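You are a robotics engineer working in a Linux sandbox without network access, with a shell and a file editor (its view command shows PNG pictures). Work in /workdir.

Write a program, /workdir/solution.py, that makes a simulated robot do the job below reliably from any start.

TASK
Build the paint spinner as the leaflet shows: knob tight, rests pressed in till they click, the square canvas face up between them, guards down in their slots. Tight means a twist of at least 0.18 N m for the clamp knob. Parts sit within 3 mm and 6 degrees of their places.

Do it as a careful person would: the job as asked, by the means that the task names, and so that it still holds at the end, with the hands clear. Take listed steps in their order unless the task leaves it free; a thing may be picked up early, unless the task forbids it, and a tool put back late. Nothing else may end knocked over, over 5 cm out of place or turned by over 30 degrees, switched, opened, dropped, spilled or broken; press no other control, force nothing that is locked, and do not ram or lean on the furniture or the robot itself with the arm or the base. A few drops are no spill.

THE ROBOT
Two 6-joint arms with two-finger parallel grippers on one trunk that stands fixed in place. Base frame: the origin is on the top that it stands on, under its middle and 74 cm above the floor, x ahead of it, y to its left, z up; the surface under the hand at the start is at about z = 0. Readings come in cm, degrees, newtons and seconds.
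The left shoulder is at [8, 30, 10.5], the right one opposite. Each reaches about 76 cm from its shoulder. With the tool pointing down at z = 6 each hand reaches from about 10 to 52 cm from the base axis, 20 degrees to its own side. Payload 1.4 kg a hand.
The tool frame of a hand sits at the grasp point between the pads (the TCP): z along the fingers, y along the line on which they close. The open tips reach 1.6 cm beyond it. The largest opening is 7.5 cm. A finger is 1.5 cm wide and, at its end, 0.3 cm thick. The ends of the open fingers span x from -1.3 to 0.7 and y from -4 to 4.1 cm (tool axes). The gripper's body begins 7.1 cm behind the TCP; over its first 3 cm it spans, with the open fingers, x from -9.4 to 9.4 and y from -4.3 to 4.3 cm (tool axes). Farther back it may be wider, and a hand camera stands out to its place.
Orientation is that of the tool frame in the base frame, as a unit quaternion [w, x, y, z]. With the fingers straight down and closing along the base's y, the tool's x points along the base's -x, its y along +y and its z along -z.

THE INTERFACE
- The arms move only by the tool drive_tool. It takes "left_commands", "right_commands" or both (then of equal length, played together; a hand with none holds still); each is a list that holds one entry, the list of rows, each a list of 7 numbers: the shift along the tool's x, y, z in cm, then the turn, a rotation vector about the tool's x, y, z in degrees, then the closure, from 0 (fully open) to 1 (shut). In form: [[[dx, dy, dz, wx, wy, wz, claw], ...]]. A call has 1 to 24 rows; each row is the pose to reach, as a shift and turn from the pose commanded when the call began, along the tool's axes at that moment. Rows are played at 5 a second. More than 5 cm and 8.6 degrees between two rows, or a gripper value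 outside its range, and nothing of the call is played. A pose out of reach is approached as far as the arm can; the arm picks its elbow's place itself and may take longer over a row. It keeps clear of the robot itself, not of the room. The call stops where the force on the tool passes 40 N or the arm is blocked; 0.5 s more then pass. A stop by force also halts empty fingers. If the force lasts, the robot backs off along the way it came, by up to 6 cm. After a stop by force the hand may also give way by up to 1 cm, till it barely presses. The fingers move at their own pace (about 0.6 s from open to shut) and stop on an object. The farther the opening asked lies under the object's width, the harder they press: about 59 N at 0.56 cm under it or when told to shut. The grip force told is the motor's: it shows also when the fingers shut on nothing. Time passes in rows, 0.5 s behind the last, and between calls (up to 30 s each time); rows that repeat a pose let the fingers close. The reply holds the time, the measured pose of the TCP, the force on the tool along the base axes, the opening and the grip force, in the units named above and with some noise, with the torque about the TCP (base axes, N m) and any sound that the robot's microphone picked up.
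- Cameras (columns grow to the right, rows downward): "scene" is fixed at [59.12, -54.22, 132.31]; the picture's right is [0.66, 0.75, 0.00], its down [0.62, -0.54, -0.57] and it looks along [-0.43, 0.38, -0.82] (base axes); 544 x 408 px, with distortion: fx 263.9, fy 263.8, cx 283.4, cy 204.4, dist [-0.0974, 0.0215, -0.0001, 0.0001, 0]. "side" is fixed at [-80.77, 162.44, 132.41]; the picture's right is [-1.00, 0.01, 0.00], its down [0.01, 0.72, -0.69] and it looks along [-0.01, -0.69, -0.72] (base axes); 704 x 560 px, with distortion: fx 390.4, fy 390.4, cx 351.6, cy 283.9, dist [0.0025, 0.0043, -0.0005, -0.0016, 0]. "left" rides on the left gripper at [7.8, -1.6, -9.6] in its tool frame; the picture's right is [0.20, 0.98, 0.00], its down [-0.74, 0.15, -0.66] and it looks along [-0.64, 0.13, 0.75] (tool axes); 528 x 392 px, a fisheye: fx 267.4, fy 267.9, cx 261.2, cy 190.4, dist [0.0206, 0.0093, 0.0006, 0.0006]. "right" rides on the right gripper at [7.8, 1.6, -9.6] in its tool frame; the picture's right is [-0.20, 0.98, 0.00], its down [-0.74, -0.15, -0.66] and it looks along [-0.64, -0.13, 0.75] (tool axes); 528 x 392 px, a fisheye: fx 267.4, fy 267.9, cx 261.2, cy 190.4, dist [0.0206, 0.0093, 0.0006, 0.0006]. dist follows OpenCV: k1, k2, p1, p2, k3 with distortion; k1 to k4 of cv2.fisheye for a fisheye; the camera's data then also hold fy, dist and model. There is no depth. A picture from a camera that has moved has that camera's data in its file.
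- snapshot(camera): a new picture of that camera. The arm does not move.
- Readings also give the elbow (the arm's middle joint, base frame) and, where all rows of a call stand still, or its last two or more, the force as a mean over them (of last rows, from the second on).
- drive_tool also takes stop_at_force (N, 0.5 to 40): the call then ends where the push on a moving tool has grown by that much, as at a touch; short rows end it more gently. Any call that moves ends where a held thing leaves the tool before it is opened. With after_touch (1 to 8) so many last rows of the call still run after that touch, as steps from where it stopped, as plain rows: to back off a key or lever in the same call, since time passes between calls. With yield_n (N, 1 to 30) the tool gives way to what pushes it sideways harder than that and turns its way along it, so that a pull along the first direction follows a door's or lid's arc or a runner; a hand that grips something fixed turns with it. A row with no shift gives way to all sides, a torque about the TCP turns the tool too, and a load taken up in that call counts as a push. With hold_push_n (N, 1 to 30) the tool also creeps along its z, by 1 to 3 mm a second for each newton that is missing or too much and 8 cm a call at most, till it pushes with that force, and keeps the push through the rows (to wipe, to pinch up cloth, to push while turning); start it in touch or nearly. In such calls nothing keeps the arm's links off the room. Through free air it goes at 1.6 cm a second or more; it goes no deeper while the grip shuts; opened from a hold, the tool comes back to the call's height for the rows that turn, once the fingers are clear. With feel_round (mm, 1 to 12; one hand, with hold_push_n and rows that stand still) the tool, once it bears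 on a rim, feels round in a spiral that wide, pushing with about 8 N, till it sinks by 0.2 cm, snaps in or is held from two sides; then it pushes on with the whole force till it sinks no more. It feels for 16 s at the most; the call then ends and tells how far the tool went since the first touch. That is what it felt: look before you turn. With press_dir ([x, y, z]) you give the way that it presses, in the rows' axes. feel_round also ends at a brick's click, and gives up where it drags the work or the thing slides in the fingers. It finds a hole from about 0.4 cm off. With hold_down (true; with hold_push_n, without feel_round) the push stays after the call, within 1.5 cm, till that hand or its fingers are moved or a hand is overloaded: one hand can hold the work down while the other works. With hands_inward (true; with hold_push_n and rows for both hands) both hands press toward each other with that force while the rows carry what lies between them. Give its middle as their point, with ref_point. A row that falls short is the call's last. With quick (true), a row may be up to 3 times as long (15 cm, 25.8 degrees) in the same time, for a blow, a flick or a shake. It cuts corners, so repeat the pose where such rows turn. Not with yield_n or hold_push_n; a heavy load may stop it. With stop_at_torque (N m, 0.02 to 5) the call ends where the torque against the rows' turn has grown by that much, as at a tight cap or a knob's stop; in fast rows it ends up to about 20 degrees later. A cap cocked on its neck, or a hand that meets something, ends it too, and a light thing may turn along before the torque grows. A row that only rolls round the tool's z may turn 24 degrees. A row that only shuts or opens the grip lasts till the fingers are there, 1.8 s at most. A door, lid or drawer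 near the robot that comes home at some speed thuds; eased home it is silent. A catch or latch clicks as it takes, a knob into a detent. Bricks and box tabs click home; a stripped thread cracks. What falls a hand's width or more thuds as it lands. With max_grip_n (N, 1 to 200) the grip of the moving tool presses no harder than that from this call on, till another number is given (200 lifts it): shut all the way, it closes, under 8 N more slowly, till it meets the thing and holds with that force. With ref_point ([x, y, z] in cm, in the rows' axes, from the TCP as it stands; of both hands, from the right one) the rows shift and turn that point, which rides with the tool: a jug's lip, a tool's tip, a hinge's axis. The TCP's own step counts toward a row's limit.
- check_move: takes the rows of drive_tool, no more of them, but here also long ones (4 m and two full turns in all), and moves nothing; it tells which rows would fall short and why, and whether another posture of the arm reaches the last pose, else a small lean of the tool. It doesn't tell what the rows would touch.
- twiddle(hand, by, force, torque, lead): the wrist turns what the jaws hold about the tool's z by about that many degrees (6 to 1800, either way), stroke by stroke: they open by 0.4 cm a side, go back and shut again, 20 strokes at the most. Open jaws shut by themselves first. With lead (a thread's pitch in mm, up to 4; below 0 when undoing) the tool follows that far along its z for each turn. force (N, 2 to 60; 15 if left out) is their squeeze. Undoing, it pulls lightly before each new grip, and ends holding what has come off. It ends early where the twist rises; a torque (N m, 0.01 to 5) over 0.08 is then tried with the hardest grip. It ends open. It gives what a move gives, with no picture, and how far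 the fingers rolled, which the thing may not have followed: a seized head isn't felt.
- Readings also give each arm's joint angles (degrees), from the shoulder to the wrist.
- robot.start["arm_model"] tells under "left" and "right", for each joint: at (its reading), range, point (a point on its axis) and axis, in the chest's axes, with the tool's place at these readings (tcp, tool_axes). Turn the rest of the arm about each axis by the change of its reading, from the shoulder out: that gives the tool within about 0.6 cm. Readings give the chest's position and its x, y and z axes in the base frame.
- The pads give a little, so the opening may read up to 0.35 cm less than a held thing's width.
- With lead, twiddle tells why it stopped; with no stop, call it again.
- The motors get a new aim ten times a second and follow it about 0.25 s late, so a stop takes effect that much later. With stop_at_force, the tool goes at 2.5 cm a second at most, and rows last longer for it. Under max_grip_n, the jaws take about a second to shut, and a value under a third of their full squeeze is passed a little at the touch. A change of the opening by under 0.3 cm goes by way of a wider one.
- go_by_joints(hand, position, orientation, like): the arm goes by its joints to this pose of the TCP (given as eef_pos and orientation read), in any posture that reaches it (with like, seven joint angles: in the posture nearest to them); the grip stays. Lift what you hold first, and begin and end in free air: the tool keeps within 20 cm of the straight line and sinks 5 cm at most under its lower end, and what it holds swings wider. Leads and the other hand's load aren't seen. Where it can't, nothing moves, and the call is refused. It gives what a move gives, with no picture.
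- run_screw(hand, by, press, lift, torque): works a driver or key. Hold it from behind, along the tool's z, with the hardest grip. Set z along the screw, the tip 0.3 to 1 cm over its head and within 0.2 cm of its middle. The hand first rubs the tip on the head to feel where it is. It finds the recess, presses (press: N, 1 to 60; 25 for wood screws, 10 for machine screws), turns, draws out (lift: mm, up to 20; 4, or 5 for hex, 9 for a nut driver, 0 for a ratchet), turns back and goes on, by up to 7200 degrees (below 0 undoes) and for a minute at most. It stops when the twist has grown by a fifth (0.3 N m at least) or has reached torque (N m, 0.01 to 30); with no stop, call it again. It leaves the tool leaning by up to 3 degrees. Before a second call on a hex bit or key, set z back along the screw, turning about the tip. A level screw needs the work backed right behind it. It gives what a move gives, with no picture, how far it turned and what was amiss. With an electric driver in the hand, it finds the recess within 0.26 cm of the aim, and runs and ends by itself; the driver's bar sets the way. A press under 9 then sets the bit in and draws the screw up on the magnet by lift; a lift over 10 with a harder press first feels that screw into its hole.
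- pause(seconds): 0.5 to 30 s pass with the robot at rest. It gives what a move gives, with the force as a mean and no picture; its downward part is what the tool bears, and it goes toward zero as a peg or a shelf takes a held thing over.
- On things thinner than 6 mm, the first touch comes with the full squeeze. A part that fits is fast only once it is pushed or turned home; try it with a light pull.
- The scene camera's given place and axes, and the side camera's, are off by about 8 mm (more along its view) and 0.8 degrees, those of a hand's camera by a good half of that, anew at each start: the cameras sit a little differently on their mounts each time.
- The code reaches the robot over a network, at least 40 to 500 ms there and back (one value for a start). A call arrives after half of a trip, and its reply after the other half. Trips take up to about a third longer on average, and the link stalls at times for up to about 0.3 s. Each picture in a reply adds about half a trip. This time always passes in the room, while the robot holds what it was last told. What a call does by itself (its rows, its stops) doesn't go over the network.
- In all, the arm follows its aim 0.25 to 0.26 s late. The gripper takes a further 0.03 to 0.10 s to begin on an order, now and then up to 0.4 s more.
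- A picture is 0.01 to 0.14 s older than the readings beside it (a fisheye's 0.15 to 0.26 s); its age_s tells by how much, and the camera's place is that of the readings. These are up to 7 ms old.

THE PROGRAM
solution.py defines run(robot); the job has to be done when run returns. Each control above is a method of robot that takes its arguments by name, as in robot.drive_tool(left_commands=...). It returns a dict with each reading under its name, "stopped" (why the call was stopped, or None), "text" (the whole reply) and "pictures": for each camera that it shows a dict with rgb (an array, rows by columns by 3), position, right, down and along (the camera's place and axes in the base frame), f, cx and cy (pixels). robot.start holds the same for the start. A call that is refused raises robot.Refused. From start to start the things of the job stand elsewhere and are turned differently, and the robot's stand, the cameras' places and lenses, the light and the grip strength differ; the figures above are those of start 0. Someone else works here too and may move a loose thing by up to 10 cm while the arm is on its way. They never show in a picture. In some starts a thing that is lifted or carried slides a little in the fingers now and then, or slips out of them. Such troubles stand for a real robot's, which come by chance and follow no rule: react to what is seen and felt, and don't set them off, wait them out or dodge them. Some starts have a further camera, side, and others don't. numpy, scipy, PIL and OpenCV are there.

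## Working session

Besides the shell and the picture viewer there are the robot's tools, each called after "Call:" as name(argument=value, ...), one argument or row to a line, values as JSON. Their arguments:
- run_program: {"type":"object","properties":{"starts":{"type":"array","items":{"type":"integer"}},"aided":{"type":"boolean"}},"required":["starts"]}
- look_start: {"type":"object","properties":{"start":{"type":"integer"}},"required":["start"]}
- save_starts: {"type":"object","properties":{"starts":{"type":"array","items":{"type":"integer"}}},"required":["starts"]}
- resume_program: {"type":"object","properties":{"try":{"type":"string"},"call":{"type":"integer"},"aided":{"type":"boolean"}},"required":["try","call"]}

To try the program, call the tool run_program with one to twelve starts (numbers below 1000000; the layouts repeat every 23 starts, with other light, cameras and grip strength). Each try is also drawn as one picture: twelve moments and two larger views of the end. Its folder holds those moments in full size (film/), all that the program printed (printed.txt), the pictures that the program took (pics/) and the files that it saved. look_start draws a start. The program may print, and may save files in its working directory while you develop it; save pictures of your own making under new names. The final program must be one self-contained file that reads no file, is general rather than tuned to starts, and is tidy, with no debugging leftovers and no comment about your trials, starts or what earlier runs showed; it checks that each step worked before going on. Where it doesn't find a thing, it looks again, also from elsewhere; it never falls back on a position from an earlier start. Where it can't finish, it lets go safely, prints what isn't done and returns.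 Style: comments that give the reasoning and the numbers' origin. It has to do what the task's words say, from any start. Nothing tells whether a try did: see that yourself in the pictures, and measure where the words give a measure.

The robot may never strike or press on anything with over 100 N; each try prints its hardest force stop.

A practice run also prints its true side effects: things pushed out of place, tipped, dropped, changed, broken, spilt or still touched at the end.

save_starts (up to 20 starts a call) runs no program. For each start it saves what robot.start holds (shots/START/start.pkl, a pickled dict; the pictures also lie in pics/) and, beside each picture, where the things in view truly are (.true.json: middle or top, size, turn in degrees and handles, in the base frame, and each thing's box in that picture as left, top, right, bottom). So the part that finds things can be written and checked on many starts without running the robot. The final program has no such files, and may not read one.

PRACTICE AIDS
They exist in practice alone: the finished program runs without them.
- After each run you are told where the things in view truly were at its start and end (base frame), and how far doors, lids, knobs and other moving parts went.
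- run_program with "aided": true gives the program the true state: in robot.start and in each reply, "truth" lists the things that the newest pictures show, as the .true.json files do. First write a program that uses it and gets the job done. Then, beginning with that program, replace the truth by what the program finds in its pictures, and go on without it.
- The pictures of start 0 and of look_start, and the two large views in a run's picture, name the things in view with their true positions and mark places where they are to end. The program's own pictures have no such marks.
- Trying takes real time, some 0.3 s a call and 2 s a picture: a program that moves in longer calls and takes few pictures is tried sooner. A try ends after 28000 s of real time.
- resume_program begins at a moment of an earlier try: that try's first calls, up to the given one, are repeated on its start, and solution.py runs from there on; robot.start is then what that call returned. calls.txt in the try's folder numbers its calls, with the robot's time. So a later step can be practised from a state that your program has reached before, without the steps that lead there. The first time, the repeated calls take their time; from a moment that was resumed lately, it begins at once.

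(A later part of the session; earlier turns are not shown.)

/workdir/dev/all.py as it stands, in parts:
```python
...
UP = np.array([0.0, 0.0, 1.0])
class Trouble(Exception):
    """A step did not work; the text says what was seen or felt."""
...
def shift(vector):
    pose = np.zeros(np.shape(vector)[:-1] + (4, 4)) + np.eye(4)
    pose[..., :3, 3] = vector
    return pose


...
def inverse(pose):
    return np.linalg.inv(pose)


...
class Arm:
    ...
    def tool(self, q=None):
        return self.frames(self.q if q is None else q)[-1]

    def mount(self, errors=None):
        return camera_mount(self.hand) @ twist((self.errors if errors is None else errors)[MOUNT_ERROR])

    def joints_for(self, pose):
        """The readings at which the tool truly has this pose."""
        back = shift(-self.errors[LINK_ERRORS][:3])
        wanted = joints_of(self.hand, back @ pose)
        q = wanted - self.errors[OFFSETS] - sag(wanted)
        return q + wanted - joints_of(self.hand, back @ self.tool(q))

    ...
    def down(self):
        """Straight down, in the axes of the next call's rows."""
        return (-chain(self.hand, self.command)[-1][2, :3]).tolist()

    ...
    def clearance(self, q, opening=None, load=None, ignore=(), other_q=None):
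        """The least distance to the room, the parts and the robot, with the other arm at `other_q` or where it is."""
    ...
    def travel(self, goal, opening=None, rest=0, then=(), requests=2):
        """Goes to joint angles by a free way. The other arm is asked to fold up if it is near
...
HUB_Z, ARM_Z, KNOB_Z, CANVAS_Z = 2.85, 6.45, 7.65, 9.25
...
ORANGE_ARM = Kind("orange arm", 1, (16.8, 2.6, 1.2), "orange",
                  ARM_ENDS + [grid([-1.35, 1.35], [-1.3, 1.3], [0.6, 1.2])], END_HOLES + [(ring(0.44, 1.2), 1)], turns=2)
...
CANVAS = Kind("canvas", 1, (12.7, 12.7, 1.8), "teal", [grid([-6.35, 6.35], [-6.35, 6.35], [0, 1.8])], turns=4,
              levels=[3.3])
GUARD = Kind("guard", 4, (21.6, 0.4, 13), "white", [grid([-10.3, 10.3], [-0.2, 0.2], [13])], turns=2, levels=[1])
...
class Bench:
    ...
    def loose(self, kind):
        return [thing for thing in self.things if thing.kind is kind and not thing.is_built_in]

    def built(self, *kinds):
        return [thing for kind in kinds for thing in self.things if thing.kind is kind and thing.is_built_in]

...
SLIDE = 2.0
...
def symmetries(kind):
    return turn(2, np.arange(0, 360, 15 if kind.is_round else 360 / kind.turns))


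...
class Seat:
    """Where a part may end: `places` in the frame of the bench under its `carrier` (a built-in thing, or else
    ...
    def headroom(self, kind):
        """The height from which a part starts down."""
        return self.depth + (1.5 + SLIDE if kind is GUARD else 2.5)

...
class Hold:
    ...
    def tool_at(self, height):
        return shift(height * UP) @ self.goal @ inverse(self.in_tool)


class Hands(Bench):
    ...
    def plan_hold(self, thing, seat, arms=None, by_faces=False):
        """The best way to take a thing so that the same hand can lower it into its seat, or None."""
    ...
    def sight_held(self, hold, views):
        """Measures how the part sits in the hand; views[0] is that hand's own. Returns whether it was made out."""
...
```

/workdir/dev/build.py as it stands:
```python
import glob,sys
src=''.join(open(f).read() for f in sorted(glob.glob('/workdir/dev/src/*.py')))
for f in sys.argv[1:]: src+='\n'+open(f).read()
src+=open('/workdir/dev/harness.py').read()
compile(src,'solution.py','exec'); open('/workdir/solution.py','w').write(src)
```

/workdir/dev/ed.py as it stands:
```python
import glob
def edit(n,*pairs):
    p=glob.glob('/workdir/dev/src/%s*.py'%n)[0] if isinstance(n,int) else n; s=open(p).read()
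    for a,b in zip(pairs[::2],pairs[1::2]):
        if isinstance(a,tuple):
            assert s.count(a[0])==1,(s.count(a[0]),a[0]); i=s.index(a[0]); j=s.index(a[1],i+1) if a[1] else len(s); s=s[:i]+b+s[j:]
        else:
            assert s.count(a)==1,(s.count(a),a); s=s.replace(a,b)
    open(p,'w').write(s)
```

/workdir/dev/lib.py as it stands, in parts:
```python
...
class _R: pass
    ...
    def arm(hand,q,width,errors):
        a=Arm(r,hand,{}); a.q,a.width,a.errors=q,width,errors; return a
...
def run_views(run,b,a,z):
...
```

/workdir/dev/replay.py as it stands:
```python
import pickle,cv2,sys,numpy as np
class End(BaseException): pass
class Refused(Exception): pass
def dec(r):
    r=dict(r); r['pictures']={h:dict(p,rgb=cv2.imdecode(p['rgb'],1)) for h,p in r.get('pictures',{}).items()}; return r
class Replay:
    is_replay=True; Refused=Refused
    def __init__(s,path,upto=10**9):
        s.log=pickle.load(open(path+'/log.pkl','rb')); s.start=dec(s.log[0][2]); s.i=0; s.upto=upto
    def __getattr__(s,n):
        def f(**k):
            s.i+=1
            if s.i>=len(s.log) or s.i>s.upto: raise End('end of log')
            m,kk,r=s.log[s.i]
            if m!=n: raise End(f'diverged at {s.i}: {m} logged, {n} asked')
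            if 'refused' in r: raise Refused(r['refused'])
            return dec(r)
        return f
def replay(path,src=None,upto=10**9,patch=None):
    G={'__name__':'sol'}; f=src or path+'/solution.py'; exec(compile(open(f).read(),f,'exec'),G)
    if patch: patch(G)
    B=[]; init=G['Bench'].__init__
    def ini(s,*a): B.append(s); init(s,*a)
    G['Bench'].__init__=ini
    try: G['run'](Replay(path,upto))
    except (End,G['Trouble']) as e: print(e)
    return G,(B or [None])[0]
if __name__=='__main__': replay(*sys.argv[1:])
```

```bash
cd /workdir && cat dev/src/20_*.py; cat dev/x/full.py; cat dev/fake.py | head -50
```

```text
# ------------------------------------------------------------------ an arm

# What is wrong with an arm's readings, as one vector: six joint offsets, a shift of each
# link (the first moves the whole arm) and the shift and turn of the camera on its mount.
# The spreads follow the task's figures: 2 to 6 degrees at the hand, 4 mm at the camera.
OFFSETS, LINK_ERRORS, MOUNT_ERROR = slice(0, 6), slice(6, 24), slice(24, 30)
ERROR_SPREAD = np.r_[0.4, 0.4, 0.6, 3, 2.5, 3, 0.9, 0.9, 0.25, [0.12] * 15, 0.45, 0.3, 0.45, [0.3] * 3]
# How far each joint trails its command by friction, in the direction that it last went.
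FRICTION = np.array([0.1, 0.18, 0.15, 0.42, 0.45, 0.45])
# How far each joint gives way, in degrees to the N m, from its readings while the hand pushes.
GIVE = np.array([0.25, 0.26, 0.25, 2.1, 2.1, 2.1])
FULL_OPEN = 7.5
NO_LOAD = np.zeros((0, 4))
# The scene camera's mast stands on a round foot between the shoulders and leans back.
MAST = [Solid(shift(5 * UP), [5.5, 5.5, 5], True),
        Solid.spanning([-3.5, -3.5, 0], [3.5, 3.5, 90], shift(5 * UP) @ turn(1, -18))]


def camera_mount(hand):
    """The hand camera in the tool frame, as the task gives it (right, down, along)."""
    s = SIDE[hand]
    pose = shift([7.82, -1.62 * s, -9.6])
    axes = [[0.2029 * s, -0.7388, -0.6427], [0.9792, 0.153 * s, 0.1332 * s], [0, -0.6564, 0.7544]]
    pose[:3, :3] = Rotation.from_matrix(axes).as_matrix()
    return pose


class Arm:
    """Moves one arm by true poses: its readings are corrected by `errors`."""

    def __init__(self, robot, hand, solids):
        self.robot, self.hand, self.solids = robot, hand, solids
        self.other, self.parked, self.coarse, self.caution = None, None, [None], 0.0
        self.errors = np.zeros(len(ERROR_SPREAD))
        self.colour_cast = np.zeros(2)
        self.foot = LINKS[0] * [1, 0, 0] + [0, SHOULDER_Y * SIDE[hand], 0]
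        self.load = NO_LOAD
        self.is_busy = self.heard_click = False
        self.opening = FULL_OPEN
        self.take_readings(robot.start)
        self.read_mount = inverse(chain(hand, self.q)[-1]) @ pose_of_picture(robot.start["pictures"][hand])
        self.forget_command()

    # Readings and model

    def take_readings(self, reply):
        self.reply = reply
        a, s = reply[self.hand + "_joint angles"], -SIDE[self.hand]
        rough = np.array([s * a[0], a[1], a[3], a[4], s * (a[5] - 90), s * a[6]])
        # The angles come rounded to 0.1 degree; the finer position makes up for that.
        tip = np.array(reply[self.hand + "_eef_pos"])
        self.q = solve(lambda q: np.r_[(q - rough) / 0.03, (chain(self.hand, q)[-1][:3, 3] - tip) / 0.01],
                       rough, 1)[0]
        self.width = reply[self.hand + "_grip_width"]
        self.force = np.array(reply.get(self.hand + "_mean force", reply[self.hand + "_wrist_force"]))
        self.torque = np.array(reply[self.hand + "_wrist_torque"])
        self.heard_click |= "snap" in reply["text"] or "click" in reply["text"]

    def frames(self, q, errors=None):
        e = self.errors if errors is None else errors
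        return chain(self.hand, q + e[OFFSETS] + sag(q), e[LINK_ERRORS].reshape(6, 3))

    def tool(self, q=None):
        return self.frames(self.q if q is None else q)[-1]

    def mount(self, errors=None):
        return camera_mount(self.hand) @ twist((self.errors if errors is None else errors)[MOUNT_ERROR])

    def joints_for(self, pose):
        """The readings at which the tool truly has this pose."""
        back = shift(-self.errors[LINK_ERRORS][:3])
        wanted = joints_of(self.hand, back @ pose)
        q = wanted - self.errors[OFFSETS] - sag(wanted)
        return q + wanted - joints_of(self.hand, back @ self.tool(q))

    @property
    def down(self):
        """Straight down, in the axes of the next call's rows."""
        return (-chain(self.hand, self.command)[-1][2, :3]).tolist()

    def jacobian(self, q, point=(0, 0, 0)):
        """How a point of the tool moves, in cm for a degree of each joint."""
        here = place(self.tool(q), np.array(point))
        return (place(self.tool(q + 0.01 * np.eye(6)), np.array(point)) - here).T / 0.01

    # Keeping clear

    def balls(self, q, opening=None, load=None, as_read=False):
        """Centres and radii of balls that cover upper arm and forearm (12), the fifth joint's motor,
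        which stands out 10 cm in front of the wrist (2), then hand and load."""
        f = chain(self.hand, q) if as_read else self.frames(q)
        held = np.vstack([hand_balls(self.hand, max(self.width, self.opening) if opening is None else opening),
                          self.load if load is None else load])
        upper = np.outer(np.linspace(0.2, 1, 5), LINKS[2])
        fore = np.c_[np.linspace(0, 24.5, 7), np.zeros(7), np.full(7, 6.0)]
        motor = np.array([[4, 0, -3.5], [7.3, 0, -7.4]])
        centres = np.concatenate([place(f[1], upper), place(f[2], fore), place(f[3], motor), place(f[6], held[:, :3])], -2)
        return centres, np.r_[4, 3.6, 3.6, 4.2, 5.5, 5.2, 4.6, 3.6, 3.4, 3.4, 3.8, 4.6, 4, 4.4, held[:, 3]]

    def trunk(self, q):
        """Foot, shoulder, its motor and upper arm as boxes, fitted to where the robot keeps clear of itself."""
        f = chain(self.hand, q)
        return [Solid(shift(self.foot), [1.65, 9.1, 4.3]), Solid(f[0] @ shift([-1.5, 0, -2.5]), [3.9, 2.2, 6.5]),
                Solid(f[1], [2.8, 2.7, 2.8]), Solid(f[1] @ shift(13 * UP), [2.4, 1.5, 15])]

    def leeway(self, q, opening, other_q):
        """How far the hand is from where the robot, going by its readings, refuses to come nearer to
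        itself. Against the robot's own shapes the large balls are 1 cm too large."""
        centres, radii = self.balls(q, opening, NO_LOAD, as_read=True)
        centres, radii = centres[..., 11:, :], (radii - (radii > 1.4))[11:]
        middle = centres.reshape(-1, 3).mean(0)
        extent = norm(centres - middle).max() + 10
        kept_off = [(solid, margin) for solids, margin in ((self.other.trunk(other_q), 2.7), (MAST, 1.8))
                    for solid in solids if solid.distance(middle) < extent] + [(solid, 2.2) for solid in self.trunk(q)]
        return np.min([(solid.distance(centres) - radii).min(-1) - margin for solid, margin in kept_off], 0) - self.caution

    def clearance(self, q, opening=None, load=None, ignore=(), other_q=None):
        """The least distance to the room, the parts and the robot, with the other arm at `other_q` or where it is."""
        is_in_reach, q = room_in_joints(q) > 0.7, np.nan_to_num(q)
        other_q = self.other.q if other_q is None else other_q
        centres, radii = self.balls(q, opening, load)
        gaps = self.leeway(q, opening, other_q)
        middle = centres[..., 12:, :].reshape(-1, 3).mean(0)
        extent = (norm(centres - middle) + radii)[centres[..., 2] - radii < 20].max(initial=0)
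        for name, solid in self.solids.items():
            is_near = solid.half.max() > 15 or solid.distance(middle) < extent + 5
            if is_near and not name.startswith(tuple(ignore)):
                gaps = np.minimum(gaps, (solid.distance(centres) - radii).min(-1))
        if "other arm" not in ignore:
            gaps = np.minimum(gaps, self.other.gap_to(centres, radii, other_q))
        # With the wrist over the shoulder's axis, the robot may swing the whole arm round.
        wrist = place(turn(2, -q[..., 0]), chain(self.hand, q)[5][..., None, :3, 3] - self.foot)
        return np.where(is_in_reach & (wrist[..., 0, 0] > 10), gaps, -99)

    def gap_to(self, centres, radii, q=None):
        """The distance from this arm, taken as fewer and larger balls, to the other arm's balls."""
        q = self.q if q is None else q
        if self.coarse[0] is not q:
            own, sizes = self.balls(q)
            kept = []
            for i in np.argsort(-sizes):
                if np.all(norm(own[i] - own[kept]) + sizes[i] > np.maximum(sizes[kept], 1.0) + 0.5):
                    kept.append(i)
            self.coarse = q, own[kept], np.maximum(sizes[kept], 1.0) + 0.5
        _, own, sizes = self.coarse
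        gaps = cdist(centres.reshape(-1, 3), own) - sizes
        return (gaps.min(1).reshape(centres.shape[:-1]) - radii).min(-1)

    def hides(self, eye, points):
        """Whether this arm is in the way between the other hand's camera and each point."""
        centres, radii = self.balls(self.q, self.width, NO_LOAD)
        offsets = centres - eye
        ahead, away = unit(points - eye) @ np.swapaxes(offsets, -1, -2), norm(offsets)[..., None, :]
        along = np.clip(ahead, 0, norm(points - eye)[..., None] - 0.3)
        return (away ** 2 - 2 * along * ahead + along ** 2 < (radii + 0.3) ** 2).any(-1) & (away.min(-1) > 3)

    def find_way(self, goal, opening, margin, attempts=70):
        """Corners of a free way in joint space, from two trees grown toward each other, or None.
        Close to either end the way may be as near to things as that end is."""
        ends = np.array([self.aim, goal])
        end_tips = self.tool(ends)[:, :3, 3]
        end_gaps = np.array([self.clearance(np.clip(self.aim, Q_MIN + 1, Q_MAX - 1)) - 0.4,
                             self.clearance(goal, opening) - 0.15])

        def free(a, b):
            q = np.clip(np.linspace(a, b, int(np.abs(b - a).max() / 2.5) + 3), Q_MIN + 1, Q_MAX - 1)
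            away = norm(self.tool(q)[:, None, :3, 3] - end_tips)
            gaps = self.clearance(q)
            if opening is not None:
                gaps = np.where(away[:, 0] < away[:, 1], gaps, self.clearance(q, opening))
            return np.all(gaps >= np.minimum(margin, (end_gaps + 0.2 * away).min(1)))

        rng = np.random.default_rng(attempts)
        trees = [[[ends[0]]], [[ends[1]]]]
        if free(*ends):
            return list(ends)
        for attempt in range(attempts):
            via = ends[0] + rng.uniform(-0.1, 1.1) * (ends[1] - ends[0])
            via += rng.normal([0, -8, -4, -10, 0, 0], np.array([5, 8, 8, 12, 10, 15]) * (1 + attempt % 100 / 20))
            if attempt % 4 == 3:
                via = ends[attempt // 4 % 2] + rng.normal([0, -2, -3, -2, 0, 0], 4)
            via = np.clip(via, Q_MIN + 2, Q_MAX - 2)
            found = []
            for tree in trees:
                nearest = min(tree, key=lambda branch: norm(branch[-1] - via))
                for branch in [tree[0]] + [nearest] * (nearest is not tree[0]):
                    if free(branch[-1], via):
                        tree.append(branch + [via])
                        found.append(branch)
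                        break
            if len(found) == 2:
                return found[0] + [via] + found[1][::-1]
        return None

    # Moving

    def send(self, commands, openings=None, **options):
        """Plays joint commands as rows. Returns whether a stop that `options` ask for ended them."""
        openings = np.broadcast_to(self.opening if openings is None else openings, len(commands))
        path = np.vstack([self.command, np.clip(commands, Q_MIN + 0.1, Q_MAX - 0.1)])
        counts = np.ceil(self.rows_needed(path, 4.7, 8.2) / (3 if "quick" in options else 1) + 1e-9).astype(int)
        commands = np.vstack([np.linspace(a, b, count + 1)[1:] for a, b, count in zip(path, path[1:], counts)])
        openings = np.repeat(openings, counts)
        # Twenty rows of 8 degrees stay under the half turn that a rotation vector can hold.
        for first in range(0, len(commands), 20):
            part = commands[first:first + 20]
            stopped = self.drive(**self.rows(part, openings[first:first + 20]), **options)
            if stopped:
                if "left the tool" in stopped:
                    raise Lost(stopped)
                if not options.keys() & {"stop_at_force", "stop_at_torque", "feel_round"}:
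                    raise Trouble(stopped)
                return True
            if "out of reach" in self.reply["text"]:
                self.forget_command()
                if "would meet" in self.reply["text"]:
                    self.back_off()
                    raise OutOfReach(f"the {self.hand} arm would meet the robot")
                # A command that only lies a little beyond a joint's stop does no harm.
                if np.abs(commands[-1] - self.q).max() > 6:
                    raise OutOfReach(f"the {self.hand} arm falls short of a pose")
        if "hold_push_n" in options:
            self.forget_command(-self.force)
        return False

    def drive(self, **arguments):
        """One call of drive_tool. Returns why it was stopped, which sets the commands of both arms to their readings."""
        reply = self.robot.drive_tool(**arguments)
        for arm in (self, self.other):
            arm.take_readings(reply)
            if reply["stopped"]:
                arm.forget_command()
        return reply["stopped"]

    def back_off(self):
        """At the limit that the robot keeps to itself it refuses most moves, so the hand steps right away from it."""
        q = self.joints_for(shift(unit(grid([-1, 0, 1], [-1, 0, 1], [0.3, 1]))) @ self.tool())
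        step = q[(self.leeway(np.nan_to_num(q), None, self.other.q) + 0.5 * self.clearance(q)).argmax()] - self.q
        self.drive(**self.rows(self.command + np.outer([1, 1], np.nan_to_num(step)), [self.opening] * 2))
        self.forget_command()

    def rows(self, commands, openings):
        """Joint commands as an argument for drive_tool. The last one becomes the present command."""
        poses = inverse(chain(self.hand, self.command)[-1]) @ chain(self.hand, commands)[-1]
        claws = np.clip(1 - np.array(openings) / FULL_OPEN, 0, 1)
        self.command, self.opening = commands[-1], float(openings[-1])
        return {self.hand + "_commands": [[[*untwist(pose).tolist(), float(claw)] for pose, claw in zip(poses, claws)]]}

    def rows_needed(self, path, step, angle):
        """For each leg of a path, how many rows of `step` cm and `angle` degrees it is long."""
        poses = chain(self.hand, path)[-1]
        moves = inverse(poses[:-1]) @ poses[1:]
        angles = np.degrees(Rotation.from_matrix(moves[:, :3, :3]).magnitude())
        return np.maximum(norm(moves[:, :3, 3]) / step, angles / angle)

    def forget_command(self, push=0 * UP):
        """Where the robot has changed the command by itself, it is known only from the readings and the hand's push."""
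        self.aim, self.last_way = self.q, np.zeros(6)
        self.command = self.q + self.pushing(push)

    def accept_position(self):
        """In free air only friction parts the command from the readings, so later moves can start from those."""
        self.aim, self.command = self.q, self.q + FRICTION * self.last_way

    def pushing(self, force):
        """What to add to the joints' commands for the fingertips to push with this force."""
        return GIVE * np.degrees(force @ self.jacobian(self.aim, UP)) / 100

    def follow(self, path, rest=0, openings=None, **options):
        """Goes through joint angles, leading each joint by its friction so that it keeps up."""
        if np.isnan(path).any():
            raise OutOfReach(f"a move leaves the {self.hand} arm's reach")
        commands = []
        for q in path:
            self.last_way = np.clip(self.last_way + (q - self.aim) / 0.08, -1, 1)
            self.aim = q
            commands.append(q + FRICTION * self.last_way)
        return self.send(np.array(commands + commands[-1:] * rest), openings, **options)

    def paced(self, path, step):
        """Rows along a finely sampled path, at most `step` cm or 7 degrees each, eased at both ends."""
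        rows = np.maximum(self.rows_needed(path, step, min(6.8, 4 * step)), np.abs(np.diff(path, axis=0)).max(1) / 10)
        done = np.r_[0, np.cumsum(rows + 1e-9)]
        pace = np.r_[0.35, 0.7, np.ones(max(0, int(np.ceil(done[-1] - 2)))), 0.65, 0.3]
        at = np.cumsum(pace) / pace.sum() * done[-1]
        return np.stack([np.interp(at, done, joint) for joint in path.T], -1)

    def travel(self, goal, opening=None, rest=0, then=(), requests=2):
        """Goes to joint angles by a free way. The other arm is asked to fold up if it is near
        them or near the postures to follow, or if no roomy way works at once."""
        if np.isnan(goal).any():
            raise OutOfReach(f"a pose is out of the {self.hand} arm's reach")
        if self.other.gap_to(*self.balls(np.array([goal, *then]))).min() < 3:
            self.other.park(requests - 1)
        for margin, attempts in ((2.5, 60), (2.5, 70), (1.2, 150), (0.4, 400)):
            self.accept_position()
            way = self.find_way(goal, opening, margin, attempts)
            try:
                if way:
                    return self.pass_along(way, opening, rest)
            except OutOfReach:
                self.caution += 0.4
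            self.other.park(requests - 1)
        raise OutOfReach(f"there is no free way for the {self.hand} arm")

    def pass_along(self, way, opening, rest):
        """Slower with a load, so that it keeps its seat. The fingers go to their new opening where they have most room."""
        rows = self.paced(np.vstack([np.linspace(a, b, 30) for a, b in zip(way, way[1:])]), 2.8 if len(self.load) else 4.0)
        if opening is not None:
            room = self.clearance(rows, tuple(np.linspace(self.width, opening, 5).round(1))).clip(max=2)
            room = ndimage.minimum_filter1d(room, 4, origin=-2)
            opening = np.where(np.arange(len(rows) + rest) < room.argmax(), self.opening, opening)
        self.follow(rows, rest, opening)
        self.accept_position()

    def park(self, requests=1):
        """Folds the arm up, unless it holds something."""
        if requests >= 0 and not self.is_busy and not len(self.load) and np.abs(self.aim - self.parked).max() > 3:
            self.travel(self.parked, requests=requests)

    def straight(self, pose, step=1.0, rest=0, opening=None, **options):
        """Takes the tool to a pose along a line."""
        start = self.tool(self.aim)
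        path = self.joints_for(np.array([between(start, pose, s) for s in np.linspace(0, 1, 13)]))
        if room_in_joints(path).min() < -3:
            raise OutOfReach(f"a straight move leaves the {self.hand} arm's reach")
        return self.follow(self.paced(path, step), rest, opening, **options)

    def settle(self, pose, point):
        """Brings a point of the tool over where it would be at `pose`, going by the readings.
        The three big joints stick and jump by a millimetre, so the wrist does the last 4 mm."""
        for _ in range(3):
            miss = place(pose, point) - place(self.tool(), point)
            if norm(miss[:2]) < 0.1 and abs(miss[2]) < 0.3:
                break
            jac, step = self.jacobian(self.q, point), np.zeros(6)
            if norm(miss[:2]) > 0.4 or abs(miss[2]) > 0.3:
                step[:3] = np.linalg.solve(jac[:, :3], miss)
            else:
                use = jac[:2, 3:5]
                step[3:5] = np.linalg.solve(use.T @ use + 0.004 * np.eye(2), use.T @ miss[:2])
                step[np.abs(step) * norm(jac[:2].T) < 0.03] = 0
            self.accept_position()
            self.follow(np.linspace(self.q, self.q + step, 4)[1:], 2)
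        self.accept_position()

    def ease(self):
        """Takes the push off the hand, so that it does not jump when the fingers open."""
        self.aim, self.last_way = self.q, np.zeros(6)
        self.follow([self.q], 1)

    def retreat(self, distance, rise=0.0):
        """Draws the hand back along its fingers, and upward, as far as reach and room allow."""
        shares = np.linspace(0, 1, 9)[:, None] * UP
        tools = shift(rise * shares) @ self.tool(self.aim) @ shift(-distance * shares)
        gaps = self.clearance(self.joints_for(tools), self.opening)
        gaps -= min(gaps[0], 0.3)
        last = np.flatnonzero((gaps >= 0) & (np.minimum.accumulate(gaps) > -0.6))[-1]
        if last:
            self.straight(tools[last], 0.8, 2)
        self.accept_position()

    def grip(self, opening, force=200):
        self.send(np.array([self.command] * 2), opening, max_grip_n=force)
        return self.width

    def look(self):
        """A picture from this hand. It is 0.2 s old, about the age of the last readings, so its
        joint angles are taken as the mean of those and the ones that come with it."""
        picture = self.robot.snapshot(camera=self.hand)["pictures"][self.hand]
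        q = joints_of(self.hand, pose_of_picture(picture) @ inverse(self.read_mount))
        return self.view_of(picture, (q + self.q) / 2 if np.abs(q - self.q).max() < 0.5 else q)

    def view_of(self, picture, q):
        return View(picture, self, q)


def run(robot):
    b = Builder(robot); b.survey(); checkpoint('survey', b)
    for name, plan, fin in b.steps():
        REC.limit = min(REC.time + 600, 2700)
        b.install(plan, fin); checkpoint('done ' + name, b)
    for arm in sorted(b.arms, key=lambda arm: -arm.tool()[2, 3]): arm.park()
# kinematic stand-in that only checks that the code runs: python3 dev/fake.py run call
import pickle,numpy as np,time,sys; sys.path.insert(0,'/workdir/dev')
from replay import dec
G={};exec(compile(open('solution.py').read().replace('raise Lost(','str('),'solution.py','exec'),G)
L=pickle.load(open('runs/%s/log.pkl'%sys.argv[1],'rb'))
class F:
    is_replay=True; Refused=ValueError
    def __init__(s):
        s.start=dec(L[0][2]); s.r=[r for n,k,r in L if n=='drive_tool'][-1]; s.r['stopped']=None; s.r['text']+=' click'; s.T={}
        s.pics={h:dec(r)['pictures'][h] for n,k,r in L[-2:] for h in r['pictures']}; s.start['pictures']=s.pics; s.start.update({k:v for k,v in s.r.items() if k!='pictures'})
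        s.M={}
        for h in G['SIDE']:
            a=G['Arm'](s,h,{}); s.T[h]=G['chain'](h,a.q)[-1]; s.M[h]=a.read_mount
    def drive_tool(s,**k):
        for h in G['SIDE']:
            if h+'_commands' in k:
                r=np.array(k[h+'_commands'][0][-1]); s.T[h]=s.T[h]@G['twist'](r[:6]); q=G['joints_of'](h,s.T[h]); g=-G['SIDE'][h]
                s.r.update({h+'_joint angles':[g*q[0],q[1],0,q[2],q[3],90+g*q[4],g*q[5]],h+'_eef_pos':s.T[h][:3,3],h+'_grip_width':7.5*(1-r[6])}); s.r['time']+=len(k[h+'_commands'][0])/5+.7
        return dict(s.r)
    def snapshot(s,camera):
        C=s.T[camera]@s.M[camera]; return {'pictures':{camera:dict(s.pics[camera],rgb=s.pics[camera]['rgb']*0,position=C[:3,3],right=C[:3,0],down=C[:3,1],along=C[:3,2])}}
def _f(s,k): return s.loose(k)[0]
G['Bench'].find=_f
G['run'](F())
```

```bash
cd /workdir && cat dev/t11.py; cat dev/two.sh; diff dev/src_028/60_hands.py dev/src/60_hands.py
```

```text
# whole job on a kinematic stand-in from true layouts: tests planning only. usage: t11.py part(0/1) [list]
import sys,json; sys.path.insert(0,'dev')
import lib
from lib import *
class Fake:
    Refused=ZeroDivisionError
    def __init__(s,n):
        s.start=pickle.load(open(f'shots/{n}/start.pkl','rb')); s.r={k:v for k,v in s.start.items() if k!='pictures'}; s.r['text']='click'
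        s.T={h:chain(h,Arm(s,h,{}).q)[-1] for h in SIDE}; s.minw={h:0 for h in SIDE}; s.strokes=0; s.calls=0
    def drive_tool(s,**k):
        s.r['stopped']=None; s.calls+=1
        for h in SIDE:
            if h+'_commands' in k:
                r=np.array(k[h+'_commands'][0][-1]); s.T[h]=s.T[h]@twist(r[:6]); q=joints_of(h,s.T[h]); g=-SIDE[h]
                s.r.update({h+'_joint angles':[g*q[0],q[1],0,q[2],q[3],90+g*q[4],g*q[5]],h+'_eef_pos':s.T[h][:3,3],h+'_grip_width':max(s.minw[h],7.5*(1-r[6]))}); s.r['time']+=len(k[h+'_commands'][0])/5+.8
                s.r[h+'_wrist_torque']=[0,0,.5*(s.strokes>3)]
        if 'stop_at_torque' in k:
            s.strokes+=1
            if s.strokes>3: s.r['stopped']='torque'
        return dict(s.r)
class B(Builder):
    first={SPACER:shift([18,-8,0]),BEARING:shift([18,-8,0])}
    def sight_loose(s,h,r): s.robot.minw[h.arm.hand]=h.width-.1; s.robot.r['time']+=.5
    def look_at_base(s,*a): s.robot.r['time']+=1.5; return []
    def aim(s,*a): s.robot.r['time']+=1.5; return True
    def sight_cross(s,*a): pass
    def fit_built(s,t,p,*a): return p,1
    def look_again(s,*a): pass
    def find(s,k):
        if not s.loose(k): t=Thing(k,s.first[k],1); s.put(t,t.pose)
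        t=min(s.loose(k),key=lambda t:tilt(t.pose))
        if t.times_moved and tilt(t.pose)<50: s.put(t,shift(s.ground_under(t.middle)*k.is_round*UP)@flattened(t.pose))
        0; s.first=dict(s.first); s.first[k]=t.pose; return t
    def grip_cross(s,arm,*a): s.robot.minw[arm.hand]=2.7; super().grip_cross(arm,*a)
    def free_helper(s):
        super().free_helper(); s.robot.minw={h:0 for h in SIDE}
    def feel(s,h,*a): return True
def scene(s):
    r=Fake(s); b=B(r); T={}
    for f in glob.glob(f'shots/{s}/**/*.true.json',recursive=True):
        J=json.load(open(f))
        for t in (J if isinstance(J,list) else [v for v in J.values() if isinstance(v,list)][0]):
            if t not in T.setdefault(t['name'],[]) and all(u['centre']!=t['centre'] for u in T[t['name']]): T[t['name']].append(t)
    t=T['spinner base'][0]; b.base=upright([*t['centre'][:2],0],t['yaw']+90); b.add_base(); b.set_wall(min(b.wall_y,b.base[1,3]-49))
    b.raise_hands()
    del b.solids['unseen']; b.solids['leaflets']=Solid.spanning([0,b.wall_y+20,-1],[25,b.wall_y+66,32],shift([b.base[0,3]+15,0,0])@turn(1,25))
    b.solids["clutter"] = Solid.spanning([-200, -200, -50], [200, 200, 2.2])
    for k in KINDS:
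        for t in T.get(TN.get(k.name,'spinner parts board'),[]):
            th=Thing(k,true_pose({'W':np.eye(4)},k,t),1); th.tilt=t['tilt']; b.put(th,th.pose)
            if t['tilt']>8 and k.is_round:
                y=TILT.get((s%23,k.name)); print(s,k.name,t) if y is None else b.put(th,upright(t['centre'],y)@turn(1,min(t['tilt'],180-t['tilt']))@shift(-k.middle))
    b.add_supports(); b.narrow_view={}
    for arm in b.arms:
        b.narrow_view[arm] = View(r.start["pictures"][arm.hand], arm, arm.q); b.narrow_view[arm].clear = b.narrow_view[arm].clear_of_hand(0.5)
    return b
OUT=[]; TILT={(9,'knob'):5,(13,'bearing'):-159,(1,'spacer'):179,(2,'knob'):0,(3,'bearing'):10,(8,'bearing'):-179,(13,'spacer'):15}
class REC: last_truth=[]
lib.REC=REC
def nt(*a):
    if a[0]=='==': OUT.append('%s%.0f'%(a[2][0],a[3])+'D'*(a[-1] is None))
    elif a[0]=='TROUBLE': OUT.append('!'+a[1][9:-2]+a[2][:1500])
    elif a[0]=='guards' and min(a[1])>3: OUT.append(''.join('FLNR....'[i] for i in a[2])+str(a[3]))
    elif a[0]=='canvas': OUT.append(' '.join('%.1f'%c for c,_ in a[1]))
    elif a[0]=='steady': OUT.append("(%d,%d)"%(a[1],a[3]))
import traceback; lib._tb=traceback; lib.note=nt; lib.rel=lib.tell=lib.sense=lambda *a:''
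if __name__=='__main__':
  S=eval(sys.argv[2]) if len(sys.argv)>2 else range(23)
  for s in list(S)[int(sys.argv[1])::2]:
    b=scene(s); OUT.clear(); T0=time.time()
    steps=b.steps(); import os
    if os.environ.get('G'):
        steps=steps[12:]
        for t in list(b.things):
            if t.kind not in (GUARD,BOARD): b.put(t,None)
        c=Thing(CANVAS,None,1); c.is_built_in=True; b.put(c,b.base@upright(CANVAS_Z*UP,20))
    if os.environ.get('C'):
        steps=steps[11:]
        for t in list(b.things):
            if t.kind not in (GUARD,BOARD,CANVAS): b.put(t,None)
        def add(k,P): c=Thing(k,None,1); c.is_built_in=True; b.put(c,P)
        for k,z,y in ((HUB,HUB_Z,0),(BLACK_ARM,ARM_Z,33),(ORANGE_ARM,ARM_Z,123),(KNOB,KNOB_Z,0)): add(k,b.base@upright(z*UP,y))
        for h in b.holes(): add(REST,h[2])
    for name,plan,fin in steps[:int(os.environ.get('N',99))]:
        OUT.append(name.split()[-1 if 'bear' in name else 0][:3].upper()); t0=time.time()
        try: b.install(plan,fin)
        except Exception as e:
            import traceback; OUT.append('FAILED '+(repr(e) if isinstance(e,Trouble) else traceback.format_exc()[-700:])); break
        if time.time()-t0>15: OUT.append('[%ds]'%(time.time()-t0))
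    print(s,*OUT,'| cpu',round(time.time()-T0),'sim',round(b.robot.r['time']),flush=True)
export OMP_NUM_THREADS=1 OPENBLAS_NUM_THREADS=1; python3 $1 0 $2 > /tmp/a 2>&1 & python3 $1 1 $2 > /tmp/b 2>&1; wait; cat /tmp/a /tmp/b
10a11,12
> # Room for a part that slides out along the fingers while it is carried.
> SLIDE = 2.0
67,68c69
<         rests = place(leaving @ inverse(holding) @ symmetries(CANVAS), [6.35, 0, 0])
<         options.append((taking, holding, shift(-rests[:, 2].min() * UP) @ leaving, (dip / 12) ** 2 + (last_dip / 4) ** 2))
---
>         options.append((taking, holding, leaving, (dip / 12) ** 2 + (last_dip / 4) ** 2))
79a81,84
>     def headroom(self, kind):
>         """The height from which a part starts down."""
>         return self.depth + (1.5 + SLIDE if kind is GUARD else 2.5)
> 
107,108c112,114
<         """The part's pose when the fingers are to open."""
<         return self.seat.frame @ self.spot @ self.leaving @ inverse(self.holding)
---
>         """The part's pose when the fingers are to open. If it is tipped, its lowest edge is on the seat."""
>         tipped = self.leaving @ inverse(self.holding)
>         return self.seat.frame @ self.spot @ shift(np.abs(tipped[2, :2] * self.kind.size[:2]).max() / 2 * UP - tipped[2, 3] * UP) @ tipped
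125,126c131
<         # A straight arm has no reach to spare for corrections, so the elbow's stop is taken to be at 25 degrees.
<         room = np.minimum(room_in_joints(q), np.nan_to_num(q[..., 2] - 25)).min(-1)
---
>         room = np.minimum(room_in_joints(q), np.nan_to_num(q[..., 2] - STRAIGHT)).min(-1)
145c150
<             return (POST_TOP if thing.is_built_in else 5) * UP
---
>             return ((POST_TOP - 0.3 if thing.is_built_in else 4.5) + SLIDE) * UP
161c166
<             series = [at, shift(0.6 * UP) @ at, at @ back @ back, shift((seat.depth + 2.5) * UP) @ at]
---
>             series = [at, shift(0.6 * UP) @ at, at @ back @ back, shift(seat.headroom(kind) * UP) @ at]
191c196
<         One that something hides is taken to lie where it was last seen."""
---
>         One that is hidden, as a bearing's face is when seen edge on, is taken to lie where it was last seen."""
194c199,200
<         if traced is None or traced[-1] < 0.25 * kind.is_round:
---
>         is_edge_on = kind is BEARING and abs(unit(place(inverse(hold.source), view.eye) - kind.middle)[2]) < 0.3
>         if traced is None or traced[-1] < 0.25 * kind.is_round or is_edge_on:
199,201c205,207
<         # Once the fingers are round a guard, its end is too near the camera to tell where it is lengthwise.
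<         if kind is GUARD_FACE and reach > 0.4:
<             starts = np.vstack([starts, along(hold.source, 0.6, 3)])
---
>         # The camera looks along a guard, so it cannot tell where that is lengthwise.
>         if kind is GUARD_FACE:
>             starts, spread[0] = hold.source @ shift(np.outer([0, -reach, reach], [0, 1, 0])), 0.12
252a259,260
>         if kind is GUARD:
>             arm.load[1::2, 2] += SLIDE
294c302
<         points = place(shift(-UP) @ hold.pose, grid([-10.8, 10.8], [0], [-1, 1, 4, 8, 12]) if is_guard
---
>         points = place(shift(-UP) @ hold.pose, grid([-10.8, 10.8], [0], [-2, 0.5, 4, 8, 12]) if is_guard
314,315c322,324
<         if merit.argmax():
<             arm.travel(q[merit.argmax()], 0.5, 3)
---
>         for best in np.argsort(-merit)[:2]:
>             with contextlib.suppress(OutOfReach):
>                 return best and arm.travel(q[best], 0.5, 3)
326c335
<         """Measures how the part sits in the hand; views[0] is that hand's own."""
---
>         """Measures how the part sits in the hand; views[0] is that hand's own. Returns whether it was made out."""
328c337,340
<         screens = self.screens() + [hold.arm]
---
>         screens, across = self.screens() + [hold.arm], np.abs(hold.in_tool[1, :3])
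>         starts, is_found = [start], True
>         spread = np.r_[0.25 - 0.12 * across, 1 + 3 * across] * [1, 1, 1, 1, 1, 0.01 if kind.is_round else 1]
>         # A large part may have slid out along the fingers, or swung about the pads, and still be held.
330,338c342,349
<             # A guard may have slid, or swung about the pads.
<             pads = shift(place(inverse(hold.in_tool), 0 * UP))
<             starts = along(start, 1.2, 3)[:, None] @ pads @ turn(1, [0, -7, 7]) @ inverse(pads)
<             pose, score = best_of(kind, starts.reshape(-1, 4, 4), views, [0.7, 0.25, 0.4, 0.7, 4, 0.7], screens, 0.62)
<         else:
<             across = np.abs(hold.in_tool[1, :3])
<             spread = np.r_[0.25 - 0.12 * across, 1 + 3 * across] * [1, 1, 1, 1, 1, 0.01 if kind.is_round else 1]
<             pose, score = fit_part(kind, start, views, spread, (8, 5, 3, 2, 1.5), screens)
<         note('held', kind.name, score, untwist(inverse(start) @ pose), rel(self, pose), tell(hold.kind))
---
>             found = seek_guard(start, views[1], screens)
>             is_found = found is not None
>             starts, spread = ([found], [0.4, 0.25, 0.4, 0.7, 2, 0.7]) if is_found else (starts, spread / 2)
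>         elif not kind.is_round:
>             slides, swings = grid(np.arange(0, SLIDE if kind is CANVAS else 0.1, 0.6), [0, -7, 7]).T
>             starts = start @ inverse(hold.in_tool) @ shift(np.outer(slides, UP)) @ turn(1, swings) @ hold.in_tool
>         pose, score = best_of(kind, starts, views, spread, screens, 0.62, (8, 5, 3, 2, 1.5))
>         note('held', kind.name, score, untwist(inverse(start) @ pose), rel(self, pose), '' if is_found else 'UNSEEN', tell(hold.kind))
340c351
<         return score
---
>         return is_found and score > 0.25
397c408
<         arm.travel(arm.joints_for(hold.tool_at(hold.seat.depth + 2.5)), None, 2, [arm.joints_for(hold.tool_at(0))])
---
>         arm.travel(arm.joints_for(hold.tool_at(hold.seat.headroom(hold.kind))), None, 2, [arm.joints_for(hold.tool_at(0))])
407c418
<         self.sight_held(hold, views)
---
>         is_seen = self.sight_held(hold, views)
409a421
>         return is_seen or is_alone
416c428,430
<             self.aim(hold)
---
>             if not self.aim(hold):
>                 self.post_watcher(hold, True)
>                 self.aim(hold)
```

```bash
cd /workdir/dev && python3 - <<'E'
from ed import edit
edit(60,'''    def headroom(self, kind):
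        """The height from which a part starts down."""
        return self.depth + (1.5 + SLIDE if kind is GUARD else 2.5)

''','')
edit(60,'shift(seat.headroom(kind) * UP) @ at]','shift((seat.depth + 2.5) * UP) @ at]')
edit(60,'''        arm.travel(arm.joints_for(hold.tool_at(hold.seat.headroom(hold.kind))), None, 2, [arm.joints_for(hold.tool_at(0))])
''','''        # A guard, which may have slid, is kept up to 1 cm higher where the wrist allows it.
        q = arm.joints_for(hold.tool_at(hold.seat.depth + 2.5 + np.c_[[0, 0.5, 1]] * (hold.kind is GUARD)))
        arm.travel(q[arm.clearance(q, ignore=["other arm"]).argmax()], None, 2, [arm.joints_for(hold.tool_at(0))])
''')
edit(70,'''        queue, seen, first = [(0, start, 0, None)], set(), None
        while queue:
            cost, state, _, first = heapq.heappop(queue)
            if max(state) < 4:
                break
''','''        queue, seen, first_moves = [(0, start, 0, None)], set(), {}
        while queue:
            cost, state, _, first = heapq.heappop(queue)
            first_moves.setdefault(sum(number < 4 for number in state), first)
            if max(state) < 4:
                break
''')
edit(70,'''        if not first:
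            raise Trouble("no hand can bring a guard to a free slot")
        return first
''','''        if len(first_moves) == 1:
            raise Trouble("no hand can bring a guard to a free slot")
        return first_moves[max(first_moves)]
''')
E
cd /workdir; (time G=1 sh dev/two.sh dev/t11.py '[9,11,2,16,14,0]') 2>&1 | cut -c1-200 | tail -32
```

```text
9 GUA FRNL4 l0 GUA l0 GUA l2 [16s] GUA l3 | cpu 33 sim 379
2 GUA NLFR8 r1 GUA l1 GUA l5 GUA r1 | cpu 23 sim 297
14 GUA LFNR12 r0 GUA l2 GUA l6 GUA r1 | cpu 22 sim 319
11 GUA LNFR12 r0 GUA l2 GUA l7 GUA r0 | cpu 19 sim 325
16 GUA FNLR12 r0 GUA l2 GUA l7 GUA r0 | cpu 24 sim 387
0 GUA NLRF8 l1 GUA l2 GUA l3 GUA r0 l2 | cpu 19 sim 469

real	1m17.949s
user	2m17.262s
sys	0m2.241s
```

```bash
cd /workdir/dev && cat > /tmp/t.py <<'E'
exec(open('lib.py').read())
import re
run='028_start118'
N=[l for l in open('../runs/%s/notes.txt'%run) if ' held ' in l[:14]]
for kind,plan in (('black','plan_black_arm'),('canvas',None),('guard','plan_guard')):
    n=int([l for l in N if kind in l[:24]][0].split()[0]); b=state(run,n); V=list(run_views(run,b,n-3,n).values())[-2:]
    b.find=lambda k:b.loose(k)[0]
    h=getattr(b,plan)() if plan else b.plan_hold(b.loose(CANVAS)[0],Seat(b, b.built(ORANGE_ARM)[0], shift(CANVAS_Z * UP) @ symmetries(CANVAS), 1.2))
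    if h is None: print('none'); continue
    h.arm=V[0].arm
    for v in V: v.arm.q=v.q
    h.in_tool=inverse(h.arm.tool())@shift((h.seat.depth+2.5)*UP)@h.goal; h.in_camera=inverse(h.arm.mount())@h.in_tool
    t=time.time(); print(b.sight_held(h,V),time.time()-t)
E
python3 /tmp/t.py; cp -r src src_029; cd ..; python3 dev/build.py dev/x/full.py
```

```text
Traceback (most recent call last):
  File "/tmp/t.py", line 6, in <module>
    n=int([l for l in N if kind in l[:24]][0].split()[0]); b=state(run,n); V=list(run_views(run,b,n-3,n).values())[-2:]
          ~~~~~~~~~~~~~~~~~~~~~~~~~~~~~~~~^^^
IndexError: list index out of range
```

```bash
cd /workdir/dev && grep -m3 held ../runs/028_start118/notes.txt | cut -c1-100; cat harness.py
```

```text
[115 287s] held bearing 0.83 [ 0.09  0.02  0.02  0.25 -0.62 -0.  ] (-0.02 0.16 8.28 t1.1 y45.4)  | b
[118 290s] held bearing 0.84 [-0.   -0.01  0.    0.03  0.02 -0.  ] (-0.04 0.01 5.81 t0.3 y44.9)  | b
[122 294s] held bearing 0.87 [-0.04  0.    0.05  0.01  0.05 -0.  ] (-0.01 0.01 5.20 t0.1 y45.0)  | b

# ======================= development harness (not in the final program)
import pickle as _pk, time as _tm, traceback as _tb
np.set_printoptions(precision=2, suppress=True, linewidth=170)
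class Rec:
    def __init__(s, robot):
        s._r = robot; s.start = robot.start; s.Refused = robot.Refused; s.log = []; s.truth = {}; s.time = 0; s.n = s.n0 = 0; s.last_truth = []; s.real = {}; s.limit = 1e9
        s._note('start', {}, robot.start)
    def _note(s, n, k, r):
        s.time = r.get('time', s.time)
        if r.get('truth'):
            s.last_truth = r['truth']
            for t in r['truth']:
                L = s.truth.setdefault(t['name'], [])
                L[:] = [u for u in L if norm(np.subtract(u['centre'], t['centre'])) > 1.5] + [t]
        c = dict(r); c['pictures'] = {h: dict(p, rgb=cv2.imencode('.png', p['rgb'])[1]) for h, p in r.get('pictures', {}).items()}
        s.log.append((n, k, c))
    def __getattr__(s, n):
        def f(**k):
            t = _tm.time(); s.n += 1
            if s.time > s.limit: s.n -= 1; raise TimeoutError('dev time limit')
            try: r = getattr(s._r, n)(**k)
            except s._r.Refused as e:
                s.log.append((n, k, {'refused': str(e)})); raise
            s.real[n] = s.real.get(n, 0) + _tm.time() - t
            s._note(n, k, r)
            if r.get('stopped'): note('stopped:', r['stopped'][:150])
            for l in r.get('text', '').split('\n'):
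                if n != 'snapshot' and not l.startswith(('time', 'left_', 'right_', 'chest', 'head', 'stopped', 'left joints', 'right joints', 'hardest', 'stops so')): note('text:', l[:300])
            return r
        return f
REC = None
def note(*a): print('[%d %.0fs]' % (REC.n, REC.time) if REC else '', *[round(float(x), 2) if isinstance(x, (float, np.floating)) else x for x in a], file=_NOTES, flush=True)
import sys as _sys
_NOTES = _sys.stdout
class _P(_pk.Pickler):
    def persistent_id(s, o):
        if isinstance(o, Rec): return 'REC'
        if isinstance(o, Kind): return [k for k, v in globals().items() if v is o][0]
        if isinstance(o, type) and globals().get(o.__name__) is o: return o.__name__
class _U(_pk.Unpickler):
    def persistent_load(s, n): return globals()[n]
def checkpoint(label, b, *more):
    note('CHECKPOINT', label)
    if hasattr(type(REC._r), 'is_replay'): return
    keep = b.views, b.sightings; b.views, b.sightings = [], {a: [] for a in b.arms}
    _P(open('state%d.pkl' % REC.n, 'wb')).dump((REC.n, REC.truth, b, more)); b.views, b.sightings = keep
def restore(path):
    REC.n, REC.truth, b, more = _U(open('/workdir/runs/%s/state%d.pkl' % path, 'rb')).load(); REC.n0 = REC.n
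    return (b, *more)
TN={'bearing':'ball bearing','spacer':'brass spacer','hub':'spinner hub','black arm':'black spinner arm','orange arm':'orange spinner arm','knob':'clamp knob','rest':'canvas rest','canvas':'square canvas','guard':'splash guard'}
def tell(*kinds):
    if 'spinner base' not in REC.truth: return ''
    tb=REC.truth['spinner base'][-1]; B=inverse(upright([*tb['centre'][:2],0],tb['yaw']+90)); out=''
    for kind in kinds:
      for t in REC.last_truth:
        p=place(B,np.array(t['centre']))
        if t['name']==TN[kind.name] and norm(p[:2])<15: out+=' | %s %.1f,%.1f z%s y%d t%d'%(kind.name[:3],*p[:2],t['foot_top_z'][0],wrap(t['yaw']-tb['yaw']-90),t['tilt'])
    return out
def rel(b,P): return '(%.2f %.2f %.2f t%.1f y%.1f)'%(*untwist(inverse(b.base)@P)[:3],tilt(P),heading((inverse(b.base)@P)[:3,0]))
def sense(arm): return 'F%d,%d,%d M%.2f w%.2f'%(*arm.force.round(0),arm.reply[arm.hand+'_wrist_torque'][2],arm.width)
_run = run
def run(robot):
    global REC, _NOTES
    live = not hasattr(type(robot), 'is_replay')
    if live: _NOTES = open('notes.txt', 'w')
    REC = Rec(robot); t = _tm.time(); c = _tm.process_time()
    try: _run(REC)
    except Exception:
        if not live: raise
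        print(_tb.format_exc().splitlines()[-1][-100:]); note(_tb.format_exc())
    note('real', round(_tm.time() - t), 'cpu', round(_tm.process_time() - c), {k: round(v) for k, v in REC.real.items()})
    if live: _pk.dump(REC.log, open('log.pkl', 'wb'))
_LAY=[[38.9, -19.0, -84.0], [34.5, -14.0, -90.0], [35.8, -28.0, -88.0], [37.9, -5.6, -90.0], [39.9, -9.5, -92.0], [38.4, 0.1, -90.0], [39.5, -3.9, -92.0], [39.6, -20.1, -87.0], [40.1, -9.7, -92.0], [39.0, 1.2, -93.0], [39.5, 1.0, -90.0], [38.5, -27.7, -91.0], [39.7, 0.1, -93.0], [39.5, -19.0, -90.0], [38.7, -27.9, -91.0], [39.5, -9.0, -90.0], [39.5, -29.0, -90.0], [39.5, -9.0, -90.0], [39.5, -14.0, -90.0], [37.4, -12.7, -90.0], [39.0, -8.8, -89.0], [39.7, -19.1, -89.0], [38.0, -8.7, -90.0]]
def layout():
    t=[t for t in REC.start["truth"] if t["name"]=="spinner base"][0]; return int(norm(np.array(_LAY)-(t["centre"][:2]+[t["yaw"]])).argmin())
```

```bash
cd /workdir/dev && sed -i "s/l\[:14\]/l[:20]/; s/l\[:24\]/l[:30]/" /tmp/t.py && python3 /tmp/t.py 2>&1 | cut -c1-200
```

```text
Traceback (most recent call last):
  File "/tmp/t.py", line 6, in <module>
    n=int([l for l in N if kind in l[:30]][0].split()[0]); b=state(run,n); V=list(run_views(run,b,n-3,n).values())[-2:]
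ValueError: invalid literal for int() with base 10: '[266'
```

```bash
cd /workdir/dev && sed -i "s/split()\[0\])/split()[0][1:])/" /tmp/t.py && python3 /tmp/t.py 2>&1 | cut -c1-200
```

```text
held black arm 0.5843014334474932 [-0.48 -0.04  0.2   0.57 -0.52 -0.6 ]   
True 0.09587717056274414
held canvas 0.36466073886124645 [ -0.27  -0.82  -0.18   0.25   2.01 -12.34]   
True 0.3014862537384033
guards (4, 5, 6, 7) (0, 1, 3, 2) 4
held guard 0.6516522827077267 [-0.24 -0.07 -0.25  0.07  1.59 -0.11]   
True 0.2880864143371582
```

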